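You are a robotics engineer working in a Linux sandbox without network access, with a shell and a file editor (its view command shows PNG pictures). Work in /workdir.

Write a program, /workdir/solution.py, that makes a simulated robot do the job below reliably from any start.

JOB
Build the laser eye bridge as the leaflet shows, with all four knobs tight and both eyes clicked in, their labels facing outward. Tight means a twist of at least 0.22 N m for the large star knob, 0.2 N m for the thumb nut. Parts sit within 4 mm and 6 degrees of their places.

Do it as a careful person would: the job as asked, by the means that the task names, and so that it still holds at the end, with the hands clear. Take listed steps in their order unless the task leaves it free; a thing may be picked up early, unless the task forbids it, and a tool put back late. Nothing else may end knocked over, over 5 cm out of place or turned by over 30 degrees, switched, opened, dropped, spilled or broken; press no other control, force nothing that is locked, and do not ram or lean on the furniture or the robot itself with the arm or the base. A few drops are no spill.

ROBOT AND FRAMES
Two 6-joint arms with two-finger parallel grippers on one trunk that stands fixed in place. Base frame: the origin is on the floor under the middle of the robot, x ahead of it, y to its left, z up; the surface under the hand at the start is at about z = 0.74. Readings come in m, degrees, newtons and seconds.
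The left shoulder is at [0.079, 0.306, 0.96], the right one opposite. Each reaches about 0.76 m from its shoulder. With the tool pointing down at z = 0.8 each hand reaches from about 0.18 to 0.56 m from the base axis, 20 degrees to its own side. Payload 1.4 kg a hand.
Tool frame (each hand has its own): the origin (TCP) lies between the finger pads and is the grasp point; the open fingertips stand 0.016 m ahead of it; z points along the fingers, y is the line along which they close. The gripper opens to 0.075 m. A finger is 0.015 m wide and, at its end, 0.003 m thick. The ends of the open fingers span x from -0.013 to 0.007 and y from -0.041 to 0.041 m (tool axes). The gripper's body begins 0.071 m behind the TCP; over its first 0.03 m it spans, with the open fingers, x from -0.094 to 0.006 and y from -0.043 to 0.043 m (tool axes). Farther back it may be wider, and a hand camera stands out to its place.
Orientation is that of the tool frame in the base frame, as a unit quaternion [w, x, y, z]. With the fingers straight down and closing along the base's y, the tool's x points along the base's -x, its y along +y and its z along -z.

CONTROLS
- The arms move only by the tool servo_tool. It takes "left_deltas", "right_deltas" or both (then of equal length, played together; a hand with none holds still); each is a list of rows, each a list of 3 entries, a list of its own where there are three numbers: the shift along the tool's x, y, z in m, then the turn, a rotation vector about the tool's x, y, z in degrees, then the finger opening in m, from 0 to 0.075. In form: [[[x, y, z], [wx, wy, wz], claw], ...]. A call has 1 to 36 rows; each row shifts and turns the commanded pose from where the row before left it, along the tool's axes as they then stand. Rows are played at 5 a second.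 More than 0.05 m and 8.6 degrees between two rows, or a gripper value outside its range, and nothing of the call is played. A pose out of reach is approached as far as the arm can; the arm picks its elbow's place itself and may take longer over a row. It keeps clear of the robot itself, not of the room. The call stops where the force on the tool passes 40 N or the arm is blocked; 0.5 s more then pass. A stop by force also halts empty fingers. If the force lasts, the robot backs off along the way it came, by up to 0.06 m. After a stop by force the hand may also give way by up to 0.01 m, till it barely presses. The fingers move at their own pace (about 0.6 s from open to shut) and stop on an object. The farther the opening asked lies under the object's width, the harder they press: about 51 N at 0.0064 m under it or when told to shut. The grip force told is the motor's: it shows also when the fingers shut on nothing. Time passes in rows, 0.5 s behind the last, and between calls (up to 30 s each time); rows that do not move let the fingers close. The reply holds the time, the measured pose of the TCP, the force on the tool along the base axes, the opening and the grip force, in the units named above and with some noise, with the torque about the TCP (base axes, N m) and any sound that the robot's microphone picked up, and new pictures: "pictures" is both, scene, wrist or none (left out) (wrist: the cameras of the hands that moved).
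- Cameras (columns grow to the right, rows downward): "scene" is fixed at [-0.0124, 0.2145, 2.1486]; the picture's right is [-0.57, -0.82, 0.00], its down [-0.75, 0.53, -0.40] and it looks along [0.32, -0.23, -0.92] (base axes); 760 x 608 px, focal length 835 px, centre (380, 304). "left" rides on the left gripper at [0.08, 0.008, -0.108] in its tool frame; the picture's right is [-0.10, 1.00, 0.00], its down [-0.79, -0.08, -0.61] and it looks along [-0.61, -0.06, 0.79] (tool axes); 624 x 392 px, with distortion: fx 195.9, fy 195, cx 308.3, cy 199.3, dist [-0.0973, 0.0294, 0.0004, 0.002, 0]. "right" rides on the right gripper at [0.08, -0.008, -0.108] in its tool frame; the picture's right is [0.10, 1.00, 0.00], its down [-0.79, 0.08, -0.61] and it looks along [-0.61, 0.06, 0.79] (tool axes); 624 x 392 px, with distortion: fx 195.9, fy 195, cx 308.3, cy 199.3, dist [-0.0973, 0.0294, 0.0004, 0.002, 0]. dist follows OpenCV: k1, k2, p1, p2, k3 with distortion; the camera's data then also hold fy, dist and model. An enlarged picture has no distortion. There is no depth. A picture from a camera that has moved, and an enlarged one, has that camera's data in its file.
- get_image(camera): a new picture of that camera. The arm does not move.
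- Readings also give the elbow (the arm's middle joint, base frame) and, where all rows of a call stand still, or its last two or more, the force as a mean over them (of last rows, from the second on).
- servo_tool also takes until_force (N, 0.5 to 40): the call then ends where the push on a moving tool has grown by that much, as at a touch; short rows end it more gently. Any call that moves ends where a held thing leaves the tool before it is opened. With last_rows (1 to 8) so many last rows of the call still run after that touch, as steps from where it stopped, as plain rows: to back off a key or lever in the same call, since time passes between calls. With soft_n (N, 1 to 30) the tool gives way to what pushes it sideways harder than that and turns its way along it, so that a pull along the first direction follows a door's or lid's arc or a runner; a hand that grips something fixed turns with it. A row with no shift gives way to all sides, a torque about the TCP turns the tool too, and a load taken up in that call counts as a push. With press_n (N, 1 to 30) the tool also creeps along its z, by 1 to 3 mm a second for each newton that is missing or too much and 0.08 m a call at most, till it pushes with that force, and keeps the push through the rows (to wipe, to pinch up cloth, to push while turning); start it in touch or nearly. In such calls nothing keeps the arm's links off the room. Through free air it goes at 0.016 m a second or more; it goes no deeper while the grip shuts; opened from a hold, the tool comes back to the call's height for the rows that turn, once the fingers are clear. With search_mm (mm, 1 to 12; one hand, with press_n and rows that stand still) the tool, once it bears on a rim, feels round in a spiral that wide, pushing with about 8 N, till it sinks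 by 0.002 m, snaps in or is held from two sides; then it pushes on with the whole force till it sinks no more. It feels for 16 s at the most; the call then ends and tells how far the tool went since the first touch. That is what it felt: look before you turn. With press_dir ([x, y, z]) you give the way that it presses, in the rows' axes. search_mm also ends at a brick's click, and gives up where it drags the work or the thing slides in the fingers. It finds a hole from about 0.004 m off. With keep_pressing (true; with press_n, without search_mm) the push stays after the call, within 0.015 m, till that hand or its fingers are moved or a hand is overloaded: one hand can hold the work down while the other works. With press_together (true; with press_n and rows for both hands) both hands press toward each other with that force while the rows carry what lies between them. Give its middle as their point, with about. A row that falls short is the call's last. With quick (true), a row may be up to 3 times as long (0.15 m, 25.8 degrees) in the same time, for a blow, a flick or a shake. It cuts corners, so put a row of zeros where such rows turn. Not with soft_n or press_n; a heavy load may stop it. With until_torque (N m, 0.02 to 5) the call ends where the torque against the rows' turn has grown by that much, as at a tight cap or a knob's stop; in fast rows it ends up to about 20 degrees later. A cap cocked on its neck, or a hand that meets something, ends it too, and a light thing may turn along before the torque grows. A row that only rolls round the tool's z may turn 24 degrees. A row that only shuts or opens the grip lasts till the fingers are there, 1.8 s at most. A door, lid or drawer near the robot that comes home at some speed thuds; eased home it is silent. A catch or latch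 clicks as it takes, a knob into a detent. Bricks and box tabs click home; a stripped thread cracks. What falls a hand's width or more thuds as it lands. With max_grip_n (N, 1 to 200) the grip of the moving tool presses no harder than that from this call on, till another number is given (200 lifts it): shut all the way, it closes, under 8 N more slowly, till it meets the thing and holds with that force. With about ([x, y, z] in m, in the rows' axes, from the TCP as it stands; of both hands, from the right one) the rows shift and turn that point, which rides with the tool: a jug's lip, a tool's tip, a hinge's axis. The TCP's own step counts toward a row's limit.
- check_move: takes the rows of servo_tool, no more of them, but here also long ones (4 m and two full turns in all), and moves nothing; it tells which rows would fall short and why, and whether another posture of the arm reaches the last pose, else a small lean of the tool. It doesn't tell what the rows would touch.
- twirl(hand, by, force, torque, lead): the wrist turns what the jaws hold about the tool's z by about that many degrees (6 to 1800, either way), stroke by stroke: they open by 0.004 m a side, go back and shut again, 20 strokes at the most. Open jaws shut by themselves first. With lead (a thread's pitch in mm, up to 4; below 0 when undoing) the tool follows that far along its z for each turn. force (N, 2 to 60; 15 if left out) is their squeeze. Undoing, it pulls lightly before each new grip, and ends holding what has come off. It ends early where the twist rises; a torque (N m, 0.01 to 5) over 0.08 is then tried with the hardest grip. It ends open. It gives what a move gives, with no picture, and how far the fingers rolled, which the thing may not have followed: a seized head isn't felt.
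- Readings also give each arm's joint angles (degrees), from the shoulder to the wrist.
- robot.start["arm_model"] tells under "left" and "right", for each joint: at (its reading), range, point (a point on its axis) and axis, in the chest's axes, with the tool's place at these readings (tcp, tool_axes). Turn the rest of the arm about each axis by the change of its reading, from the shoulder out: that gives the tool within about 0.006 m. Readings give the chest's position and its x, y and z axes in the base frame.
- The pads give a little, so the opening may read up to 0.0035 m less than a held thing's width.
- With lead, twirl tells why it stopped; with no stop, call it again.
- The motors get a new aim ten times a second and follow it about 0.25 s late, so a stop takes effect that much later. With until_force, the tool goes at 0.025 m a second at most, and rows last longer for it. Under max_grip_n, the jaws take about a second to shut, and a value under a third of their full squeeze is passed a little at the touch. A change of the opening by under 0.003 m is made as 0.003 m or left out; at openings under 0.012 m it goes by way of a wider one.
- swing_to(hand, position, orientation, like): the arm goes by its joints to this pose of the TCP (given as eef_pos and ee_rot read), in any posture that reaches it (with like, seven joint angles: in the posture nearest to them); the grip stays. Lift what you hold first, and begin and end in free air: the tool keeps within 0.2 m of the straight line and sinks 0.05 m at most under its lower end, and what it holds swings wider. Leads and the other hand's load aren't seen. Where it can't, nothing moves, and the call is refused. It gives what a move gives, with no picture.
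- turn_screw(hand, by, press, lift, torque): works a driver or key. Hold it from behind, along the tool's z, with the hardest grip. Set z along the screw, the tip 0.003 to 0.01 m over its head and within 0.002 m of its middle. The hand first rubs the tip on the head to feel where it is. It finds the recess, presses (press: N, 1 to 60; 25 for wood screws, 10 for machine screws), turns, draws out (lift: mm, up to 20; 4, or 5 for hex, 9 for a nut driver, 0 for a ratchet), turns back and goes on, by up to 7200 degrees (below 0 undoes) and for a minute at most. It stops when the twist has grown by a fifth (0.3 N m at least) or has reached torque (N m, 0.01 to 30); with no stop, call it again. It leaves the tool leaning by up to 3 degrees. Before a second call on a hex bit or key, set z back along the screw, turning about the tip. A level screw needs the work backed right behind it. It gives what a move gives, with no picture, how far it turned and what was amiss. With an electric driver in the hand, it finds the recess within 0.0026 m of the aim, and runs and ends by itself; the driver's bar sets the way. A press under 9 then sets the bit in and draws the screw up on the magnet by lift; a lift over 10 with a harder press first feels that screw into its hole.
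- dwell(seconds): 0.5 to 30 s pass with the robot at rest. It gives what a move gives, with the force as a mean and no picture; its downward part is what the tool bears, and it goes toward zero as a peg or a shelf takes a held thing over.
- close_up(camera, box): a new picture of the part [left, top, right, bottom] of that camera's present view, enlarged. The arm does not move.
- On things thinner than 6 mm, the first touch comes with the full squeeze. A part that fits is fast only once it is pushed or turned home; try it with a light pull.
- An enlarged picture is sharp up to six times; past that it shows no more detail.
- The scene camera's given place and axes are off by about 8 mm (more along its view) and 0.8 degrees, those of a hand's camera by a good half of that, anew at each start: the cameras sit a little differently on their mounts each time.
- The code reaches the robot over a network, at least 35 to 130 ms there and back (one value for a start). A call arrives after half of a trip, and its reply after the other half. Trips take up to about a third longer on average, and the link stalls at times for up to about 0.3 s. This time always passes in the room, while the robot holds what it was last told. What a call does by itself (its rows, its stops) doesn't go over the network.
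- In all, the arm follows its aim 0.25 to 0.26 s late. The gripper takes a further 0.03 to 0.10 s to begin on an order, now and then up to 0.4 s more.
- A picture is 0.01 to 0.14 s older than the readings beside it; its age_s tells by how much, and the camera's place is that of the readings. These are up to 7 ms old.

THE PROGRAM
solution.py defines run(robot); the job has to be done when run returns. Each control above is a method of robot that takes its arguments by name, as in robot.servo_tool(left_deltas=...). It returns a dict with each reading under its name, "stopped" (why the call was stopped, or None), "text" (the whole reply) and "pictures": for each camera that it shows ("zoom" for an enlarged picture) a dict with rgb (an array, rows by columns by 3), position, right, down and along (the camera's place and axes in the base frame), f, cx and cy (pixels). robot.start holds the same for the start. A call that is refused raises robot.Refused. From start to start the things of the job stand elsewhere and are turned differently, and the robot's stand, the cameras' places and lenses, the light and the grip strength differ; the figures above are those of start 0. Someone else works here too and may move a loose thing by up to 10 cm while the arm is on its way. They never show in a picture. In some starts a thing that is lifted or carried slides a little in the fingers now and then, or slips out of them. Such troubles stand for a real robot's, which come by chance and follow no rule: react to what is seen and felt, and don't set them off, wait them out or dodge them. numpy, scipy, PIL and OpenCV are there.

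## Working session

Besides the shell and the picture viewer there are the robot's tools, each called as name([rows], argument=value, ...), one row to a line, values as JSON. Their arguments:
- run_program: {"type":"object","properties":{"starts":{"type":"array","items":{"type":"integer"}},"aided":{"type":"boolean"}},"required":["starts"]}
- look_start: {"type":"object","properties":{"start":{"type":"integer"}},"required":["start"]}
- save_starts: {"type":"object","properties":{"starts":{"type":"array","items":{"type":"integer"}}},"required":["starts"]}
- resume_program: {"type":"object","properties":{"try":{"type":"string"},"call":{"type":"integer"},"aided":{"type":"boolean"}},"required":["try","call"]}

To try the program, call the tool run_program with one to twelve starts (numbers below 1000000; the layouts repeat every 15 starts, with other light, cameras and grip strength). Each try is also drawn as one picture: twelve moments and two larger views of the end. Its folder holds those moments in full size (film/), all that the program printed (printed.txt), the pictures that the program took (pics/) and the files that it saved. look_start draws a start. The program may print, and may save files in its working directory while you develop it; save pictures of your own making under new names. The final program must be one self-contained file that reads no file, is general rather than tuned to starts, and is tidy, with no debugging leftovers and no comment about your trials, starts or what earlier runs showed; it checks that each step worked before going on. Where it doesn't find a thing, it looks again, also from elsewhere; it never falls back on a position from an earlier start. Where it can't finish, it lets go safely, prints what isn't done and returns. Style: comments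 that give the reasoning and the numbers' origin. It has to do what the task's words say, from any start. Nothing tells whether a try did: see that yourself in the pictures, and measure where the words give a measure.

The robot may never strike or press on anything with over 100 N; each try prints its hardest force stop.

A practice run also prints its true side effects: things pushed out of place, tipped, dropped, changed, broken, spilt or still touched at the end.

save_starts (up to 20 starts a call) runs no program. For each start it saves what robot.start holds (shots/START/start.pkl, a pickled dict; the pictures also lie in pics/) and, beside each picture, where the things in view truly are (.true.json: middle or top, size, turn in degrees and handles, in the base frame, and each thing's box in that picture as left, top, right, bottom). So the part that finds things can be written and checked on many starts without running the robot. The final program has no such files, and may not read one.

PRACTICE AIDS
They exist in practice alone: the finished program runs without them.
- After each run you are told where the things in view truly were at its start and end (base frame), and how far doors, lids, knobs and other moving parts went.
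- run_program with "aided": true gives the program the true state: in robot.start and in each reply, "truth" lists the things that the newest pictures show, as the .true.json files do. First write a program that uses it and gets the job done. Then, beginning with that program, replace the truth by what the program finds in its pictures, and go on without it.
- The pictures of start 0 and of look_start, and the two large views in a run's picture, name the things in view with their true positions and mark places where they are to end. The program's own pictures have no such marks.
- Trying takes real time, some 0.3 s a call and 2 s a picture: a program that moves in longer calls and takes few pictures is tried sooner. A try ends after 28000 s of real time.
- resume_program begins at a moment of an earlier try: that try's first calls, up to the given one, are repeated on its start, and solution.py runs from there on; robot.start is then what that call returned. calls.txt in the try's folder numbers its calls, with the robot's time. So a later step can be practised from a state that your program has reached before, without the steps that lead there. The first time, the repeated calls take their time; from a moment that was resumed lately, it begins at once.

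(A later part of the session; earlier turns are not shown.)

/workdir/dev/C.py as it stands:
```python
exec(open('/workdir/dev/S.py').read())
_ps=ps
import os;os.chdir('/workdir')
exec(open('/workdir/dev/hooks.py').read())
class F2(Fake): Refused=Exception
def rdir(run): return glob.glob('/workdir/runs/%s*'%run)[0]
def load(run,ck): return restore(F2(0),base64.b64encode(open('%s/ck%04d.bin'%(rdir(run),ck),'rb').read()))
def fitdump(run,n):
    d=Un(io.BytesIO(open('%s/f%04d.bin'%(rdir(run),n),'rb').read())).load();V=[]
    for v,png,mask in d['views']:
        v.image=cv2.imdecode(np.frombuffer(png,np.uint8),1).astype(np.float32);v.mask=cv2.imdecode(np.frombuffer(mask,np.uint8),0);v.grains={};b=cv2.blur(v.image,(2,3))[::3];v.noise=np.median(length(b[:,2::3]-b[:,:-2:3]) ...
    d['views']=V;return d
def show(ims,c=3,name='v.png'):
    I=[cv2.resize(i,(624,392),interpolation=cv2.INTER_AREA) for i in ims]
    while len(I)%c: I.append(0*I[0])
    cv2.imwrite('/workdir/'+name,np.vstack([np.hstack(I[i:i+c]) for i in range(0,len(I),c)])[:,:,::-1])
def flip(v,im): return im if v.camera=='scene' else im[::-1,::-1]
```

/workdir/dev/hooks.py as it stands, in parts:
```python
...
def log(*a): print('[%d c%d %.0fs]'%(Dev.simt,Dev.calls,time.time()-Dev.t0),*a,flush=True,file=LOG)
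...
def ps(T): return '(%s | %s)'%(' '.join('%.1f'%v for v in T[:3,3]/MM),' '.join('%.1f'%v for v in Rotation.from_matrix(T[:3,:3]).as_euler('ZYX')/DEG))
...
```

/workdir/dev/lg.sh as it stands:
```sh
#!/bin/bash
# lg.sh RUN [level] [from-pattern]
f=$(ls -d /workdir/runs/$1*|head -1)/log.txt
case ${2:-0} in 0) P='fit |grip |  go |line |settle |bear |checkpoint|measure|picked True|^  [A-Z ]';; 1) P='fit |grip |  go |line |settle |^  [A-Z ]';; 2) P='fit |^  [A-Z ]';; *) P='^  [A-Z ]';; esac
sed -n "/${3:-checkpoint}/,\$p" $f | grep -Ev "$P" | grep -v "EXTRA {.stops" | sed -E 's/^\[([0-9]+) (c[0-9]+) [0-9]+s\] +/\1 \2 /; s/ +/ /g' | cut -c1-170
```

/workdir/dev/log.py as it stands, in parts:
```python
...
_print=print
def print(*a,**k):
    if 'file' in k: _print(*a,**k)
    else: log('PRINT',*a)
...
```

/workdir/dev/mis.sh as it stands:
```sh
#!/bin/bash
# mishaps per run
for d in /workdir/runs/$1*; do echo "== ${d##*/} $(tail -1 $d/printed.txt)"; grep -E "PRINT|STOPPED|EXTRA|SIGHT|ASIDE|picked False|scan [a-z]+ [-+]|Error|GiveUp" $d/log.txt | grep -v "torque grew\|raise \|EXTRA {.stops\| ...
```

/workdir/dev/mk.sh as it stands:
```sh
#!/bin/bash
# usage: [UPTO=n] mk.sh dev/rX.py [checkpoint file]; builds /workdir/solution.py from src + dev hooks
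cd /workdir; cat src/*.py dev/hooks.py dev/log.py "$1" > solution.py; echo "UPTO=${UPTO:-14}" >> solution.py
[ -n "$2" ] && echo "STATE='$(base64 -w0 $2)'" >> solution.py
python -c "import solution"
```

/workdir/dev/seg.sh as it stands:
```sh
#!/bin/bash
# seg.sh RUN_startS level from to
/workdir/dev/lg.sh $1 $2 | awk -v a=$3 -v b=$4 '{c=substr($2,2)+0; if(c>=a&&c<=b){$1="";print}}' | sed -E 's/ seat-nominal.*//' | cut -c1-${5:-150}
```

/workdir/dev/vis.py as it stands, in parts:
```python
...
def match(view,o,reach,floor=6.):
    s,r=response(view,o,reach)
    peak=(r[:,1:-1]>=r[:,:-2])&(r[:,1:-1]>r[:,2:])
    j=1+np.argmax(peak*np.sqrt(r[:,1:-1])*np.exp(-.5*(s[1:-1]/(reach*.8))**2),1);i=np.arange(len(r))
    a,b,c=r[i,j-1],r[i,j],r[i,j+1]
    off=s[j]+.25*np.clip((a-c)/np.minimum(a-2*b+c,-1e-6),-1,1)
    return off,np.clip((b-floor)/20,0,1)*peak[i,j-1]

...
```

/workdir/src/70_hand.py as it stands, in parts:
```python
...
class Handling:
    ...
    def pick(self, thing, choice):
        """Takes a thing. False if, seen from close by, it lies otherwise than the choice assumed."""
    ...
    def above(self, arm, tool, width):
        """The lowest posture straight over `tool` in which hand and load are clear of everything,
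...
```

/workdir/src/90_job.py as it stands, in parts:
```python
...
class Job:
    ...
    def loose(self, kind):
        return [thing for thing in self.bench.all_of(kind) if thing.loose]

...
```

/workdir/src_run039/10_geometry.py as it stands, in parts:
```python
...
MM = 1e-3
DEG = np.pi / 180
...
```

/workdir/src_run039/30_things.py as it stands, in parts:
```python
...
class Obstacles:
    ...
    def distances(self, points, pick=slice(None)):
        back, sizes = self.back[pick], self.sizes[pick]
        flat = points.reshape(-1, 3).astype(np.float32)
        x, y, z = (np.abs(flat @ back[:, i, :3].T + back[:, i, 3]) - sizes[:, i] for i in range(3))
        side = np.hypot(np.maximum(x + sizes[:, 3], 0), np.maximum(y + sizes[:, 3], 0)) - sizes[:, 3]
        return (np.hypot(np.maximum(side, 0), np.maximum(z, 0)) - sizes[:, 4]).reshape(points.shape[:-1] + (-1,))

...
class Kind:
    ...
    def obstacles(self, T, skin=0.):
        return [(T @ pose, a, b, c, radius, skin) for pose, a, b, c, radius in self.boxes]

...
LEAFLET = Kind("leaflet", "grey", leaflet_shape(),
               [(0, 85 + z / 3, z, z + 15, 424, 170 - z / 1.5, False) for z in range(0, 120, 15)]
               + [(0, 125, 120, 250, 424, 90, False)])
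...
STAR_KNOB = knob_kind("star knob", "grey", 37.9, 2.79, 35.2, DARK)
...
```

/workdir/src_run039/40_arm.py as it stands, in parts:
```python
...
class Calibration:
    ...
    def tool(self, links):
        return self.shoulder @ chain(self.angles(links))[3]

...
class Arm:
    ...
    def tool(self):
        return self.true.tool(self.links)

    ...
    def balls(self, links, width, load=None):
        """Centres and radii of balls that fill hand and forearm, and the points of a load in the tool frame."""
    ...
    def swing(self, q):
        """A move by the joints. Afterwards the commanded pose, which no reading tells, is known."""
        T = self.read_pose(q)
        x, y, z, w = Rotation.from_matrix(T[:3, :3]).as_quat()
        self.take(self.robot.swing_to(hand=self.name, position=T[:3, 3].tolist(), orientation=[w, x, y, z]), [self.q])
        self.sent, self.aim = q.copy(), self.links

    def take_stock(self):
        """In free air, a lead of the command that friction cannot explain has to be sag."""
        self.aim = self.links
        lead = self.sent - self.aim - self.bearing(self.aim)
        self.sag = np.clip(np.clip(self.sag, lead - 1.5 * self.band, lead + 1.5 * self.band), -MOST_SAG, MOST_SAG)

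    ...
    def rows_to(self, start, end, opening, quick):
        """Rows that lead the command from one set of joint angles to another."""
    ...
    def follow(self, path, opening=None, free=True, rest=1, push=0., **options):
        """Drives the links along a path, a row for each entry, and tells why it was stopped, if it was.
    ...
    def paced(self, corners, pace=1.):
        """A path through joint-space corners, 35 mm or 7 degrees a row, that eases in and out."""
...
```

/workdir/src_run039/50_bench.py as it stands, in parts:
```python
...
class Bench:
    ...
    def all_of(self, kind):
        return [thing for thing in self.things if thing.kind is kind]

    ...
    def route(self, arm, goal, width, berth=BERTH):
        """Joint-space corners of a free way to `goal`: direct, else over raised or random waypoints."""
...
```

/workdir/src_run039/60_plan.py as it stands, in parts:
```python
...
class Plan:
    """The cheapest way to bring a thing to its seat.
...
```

```bash
cd /workdir; cp -r src src_run039; dev/mis.sh 039 90
```

```text
== 039_start50 done 14
c99 SIGHT reflector strip True [5.31 -3.96 1.05 | 0.14 0.18 -0.23] pic 9
c698 SIGHT hanger False [0.00 0.00 0.00 | 0.00 0.00 0.00] pic 0
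c700 scan scene +hanger [367. 23. 757.] up[-0. -0.9 0.5]
c1200 EXTRA {'heard': 'snap'} x2
== 039_start51 done 14
c97 the reflector strip has slid in the fingers
c383 scan scene -star knob [434. 413. 757.] +star knob [595. 67. 757.] up[ 0. -0. 1.]
c1438 EXTRA {'heard': 'snap'} x2
== 039_start53 done 14
c484 STOPPED servo_tool stopped in row 24 (left hand): the force on the tool passed its limit at 41 N (the readings are from after the stop)
c485 the left hand was stopped on its way: stopped in row 24 (left hand): the force on the tool passed its limit at 41 N (the readings are from after 
c1240 EXTRA {'heard': 'snap'} x2
== 039_start55 done 14
c191 the post has slid in the fingers
c1112 the thumb nut does not go into its seat
c1324 EXTRA {'heard': 'snap'} x2
== 039_start56 done 14
c1275 SIGHT laser eye False [0.00 0.00 0.00 | 0.00 0.00 0.00] pic 0
c1287 scan left +laser eye [409. -82. 750.] up[ 0. 1. -0.]
c1293 SIGHT laser eye False [0.00 0.00 0.00 | 0.00 0.00 0.00] pic 0
c1305 scan left +laser eye [409. -82. 750.] up[ 0. -1. -0.]
c1311 SIGHT laser eye False [0.00 0.00 0.00 | 0.00 0.00 0.00] pic 0
c1323 scan left +laser eye [409. -82. 750.] up[-0. 1. 0.]
c1329 SIGHT laser eye False [0.00 0.00 0.00 | 0.00 0.00 0.00] pic 0
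c1340 scan right +laser eye [408. -84. 749.] up[0. 1. 0.]
c1346 SIGHT laser eye False [0.00 0.00 0.00 | 0.00 0.00 0.00] pic 0
c1357 scan right +laser eye [408. -84. 749.] up[-0. 1. 0.]
c1429 EXTRA {'heard': 'snap'} x2
== 039_start58 done 14
c721 the hanger has slid in the fingers
c1198 EXTRA {'heard': 'snap'}
c1217 STOPPED servo_tool stopped in row 5 (right hand): the held thing left the tool
c1218 the right hand was stopped: stopped in row 5 (right hand): the held thing left the tool
c1221 scan scene +laser eye [ 686. -665. 765.] up[-0. 0. -1.]
c1224 SIGHT laser eye False [0.00 0.00 0.00 | 0.00 0.00 0.00] pic 0
c1228 scan scene +laser eye [ 530. -343. 750.] up[0. 1. 0.]
c1327 EXTRA {'heard': 'snap'}
== 039_start59 done 14
c161 the left hand was stopped: it fell short of its aim
c165 the post has slid in the fingers
c202 SIGHT post False [0.00 0.00 0.00 | 0.00 0.00 0.00] pic 0
c205 scan scene +post [630. 225. 812.] up[-0. -0. 1.]
c499 scan scene -star knob [285. -38. 757.] +star knob [355. 197. 756.] up[ 0. -0. 1.]
c654 SIGHT hanger False [0.00 0.00 0.00 | 0.00 0.00 0.00] pic 0
c658 scan scene +hanger [ 320. -331. 760.] up[ 0. -0. 1.]
c1195 STOPPED servo_tool stopped in row 6 (right hand): the held thing left the tool
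c1196 the right hand was stopped: stopped in row 6 (right hand): the held thing left the tool
c1206 scan scene +laser eye [342. 77. 765.] up[-0. 0. 1.]
c1254 EXTRA {'heard': 'snap'} x2
== 039_start60 done 14
c1117 the laser eye has slid in the fingers
c1185 EXTRA {'heard': 'snap'} x2
== 039_start61 done 14
c257 SIGHT spacer False [0.00 0.00 0.00 | 0.00 0.00 0.00] pic 0
c268 scan left +spacer [722. 261. 750.] up[0. 0. 1.]
c273 SIGHT spacer False [0.00 0.00 0.00 | 0.00 0.00 0.00] pic 0
c284 scan left +spacer [722. 266. 749.] up[0. 0. 1.]
c788 scan scene -laser eye [ 427. -223. 765.] +laser eye [ 346. -253. 750.] up[-0. -1. 0.]
c1217 EXTRA {'heard': 'snap'} x2
== 039_start62 done 14
c460 SIGHT star knob False [0.00 0.00 0.00 | 0.00 0.00 0.00] pic 0
c468 scan scene +star knob [471. 337. 757.] up[0. 0. 1.]
c693 SIGHT hanger True [8.93 -2.52 3.23 | 0.12 -0.42 -0.13] pic 310
c695 SIGHT hanger True [-5.45 2.38 -2.08 | -0.01 0.31 0.25] pic 312
c1163 EXTRA {'heard': 'snap'} x2
== 039_start63 done 14
c656 the hanger has slid in the fingers x2
c1219 EXTRA {'heard': 'snap'}
c1240 the laser eye cannot be made out in the hand x8
c1269 ASIDE laser eye
c1270 STOPPED servo_tool stopped in row 14 (right hand): the held thing left the tool
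c1271 the right hand was stopped on its way: stopped in row 14 (right hand): the held thing left the tool
c1279 scan scene +laser eye [ 377. -146. 760.] up[1. 0. 0.]
c1351 EXTRA {'heard': 'snap'}
== 039_start64 done 14
c521 the star knob has slid in the fingers
c1133 EXTRA {'heard': 'snap'} x2
```

View /workdir/runs/039_start56/film.png

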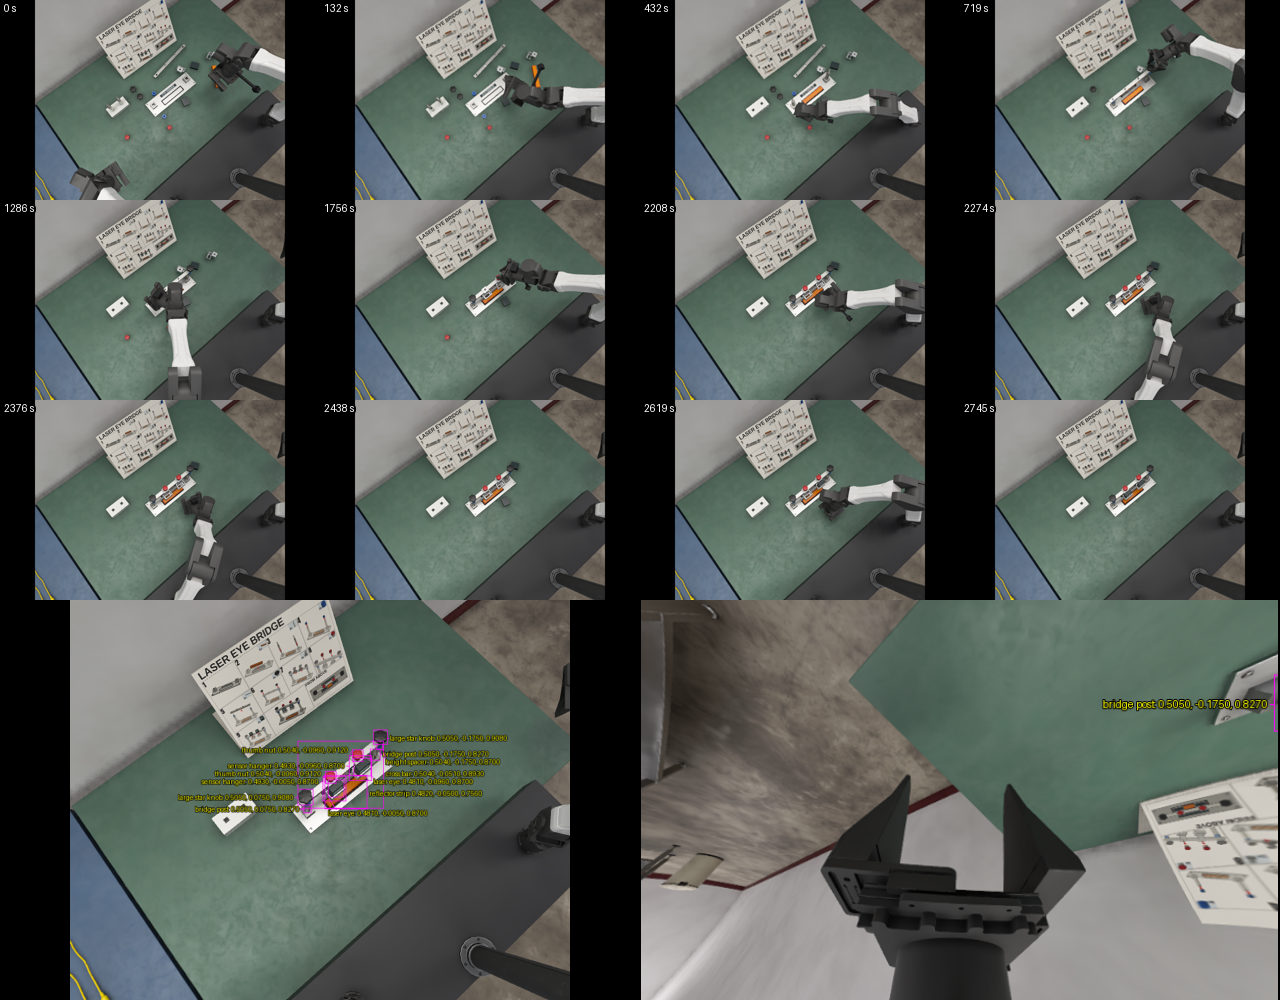

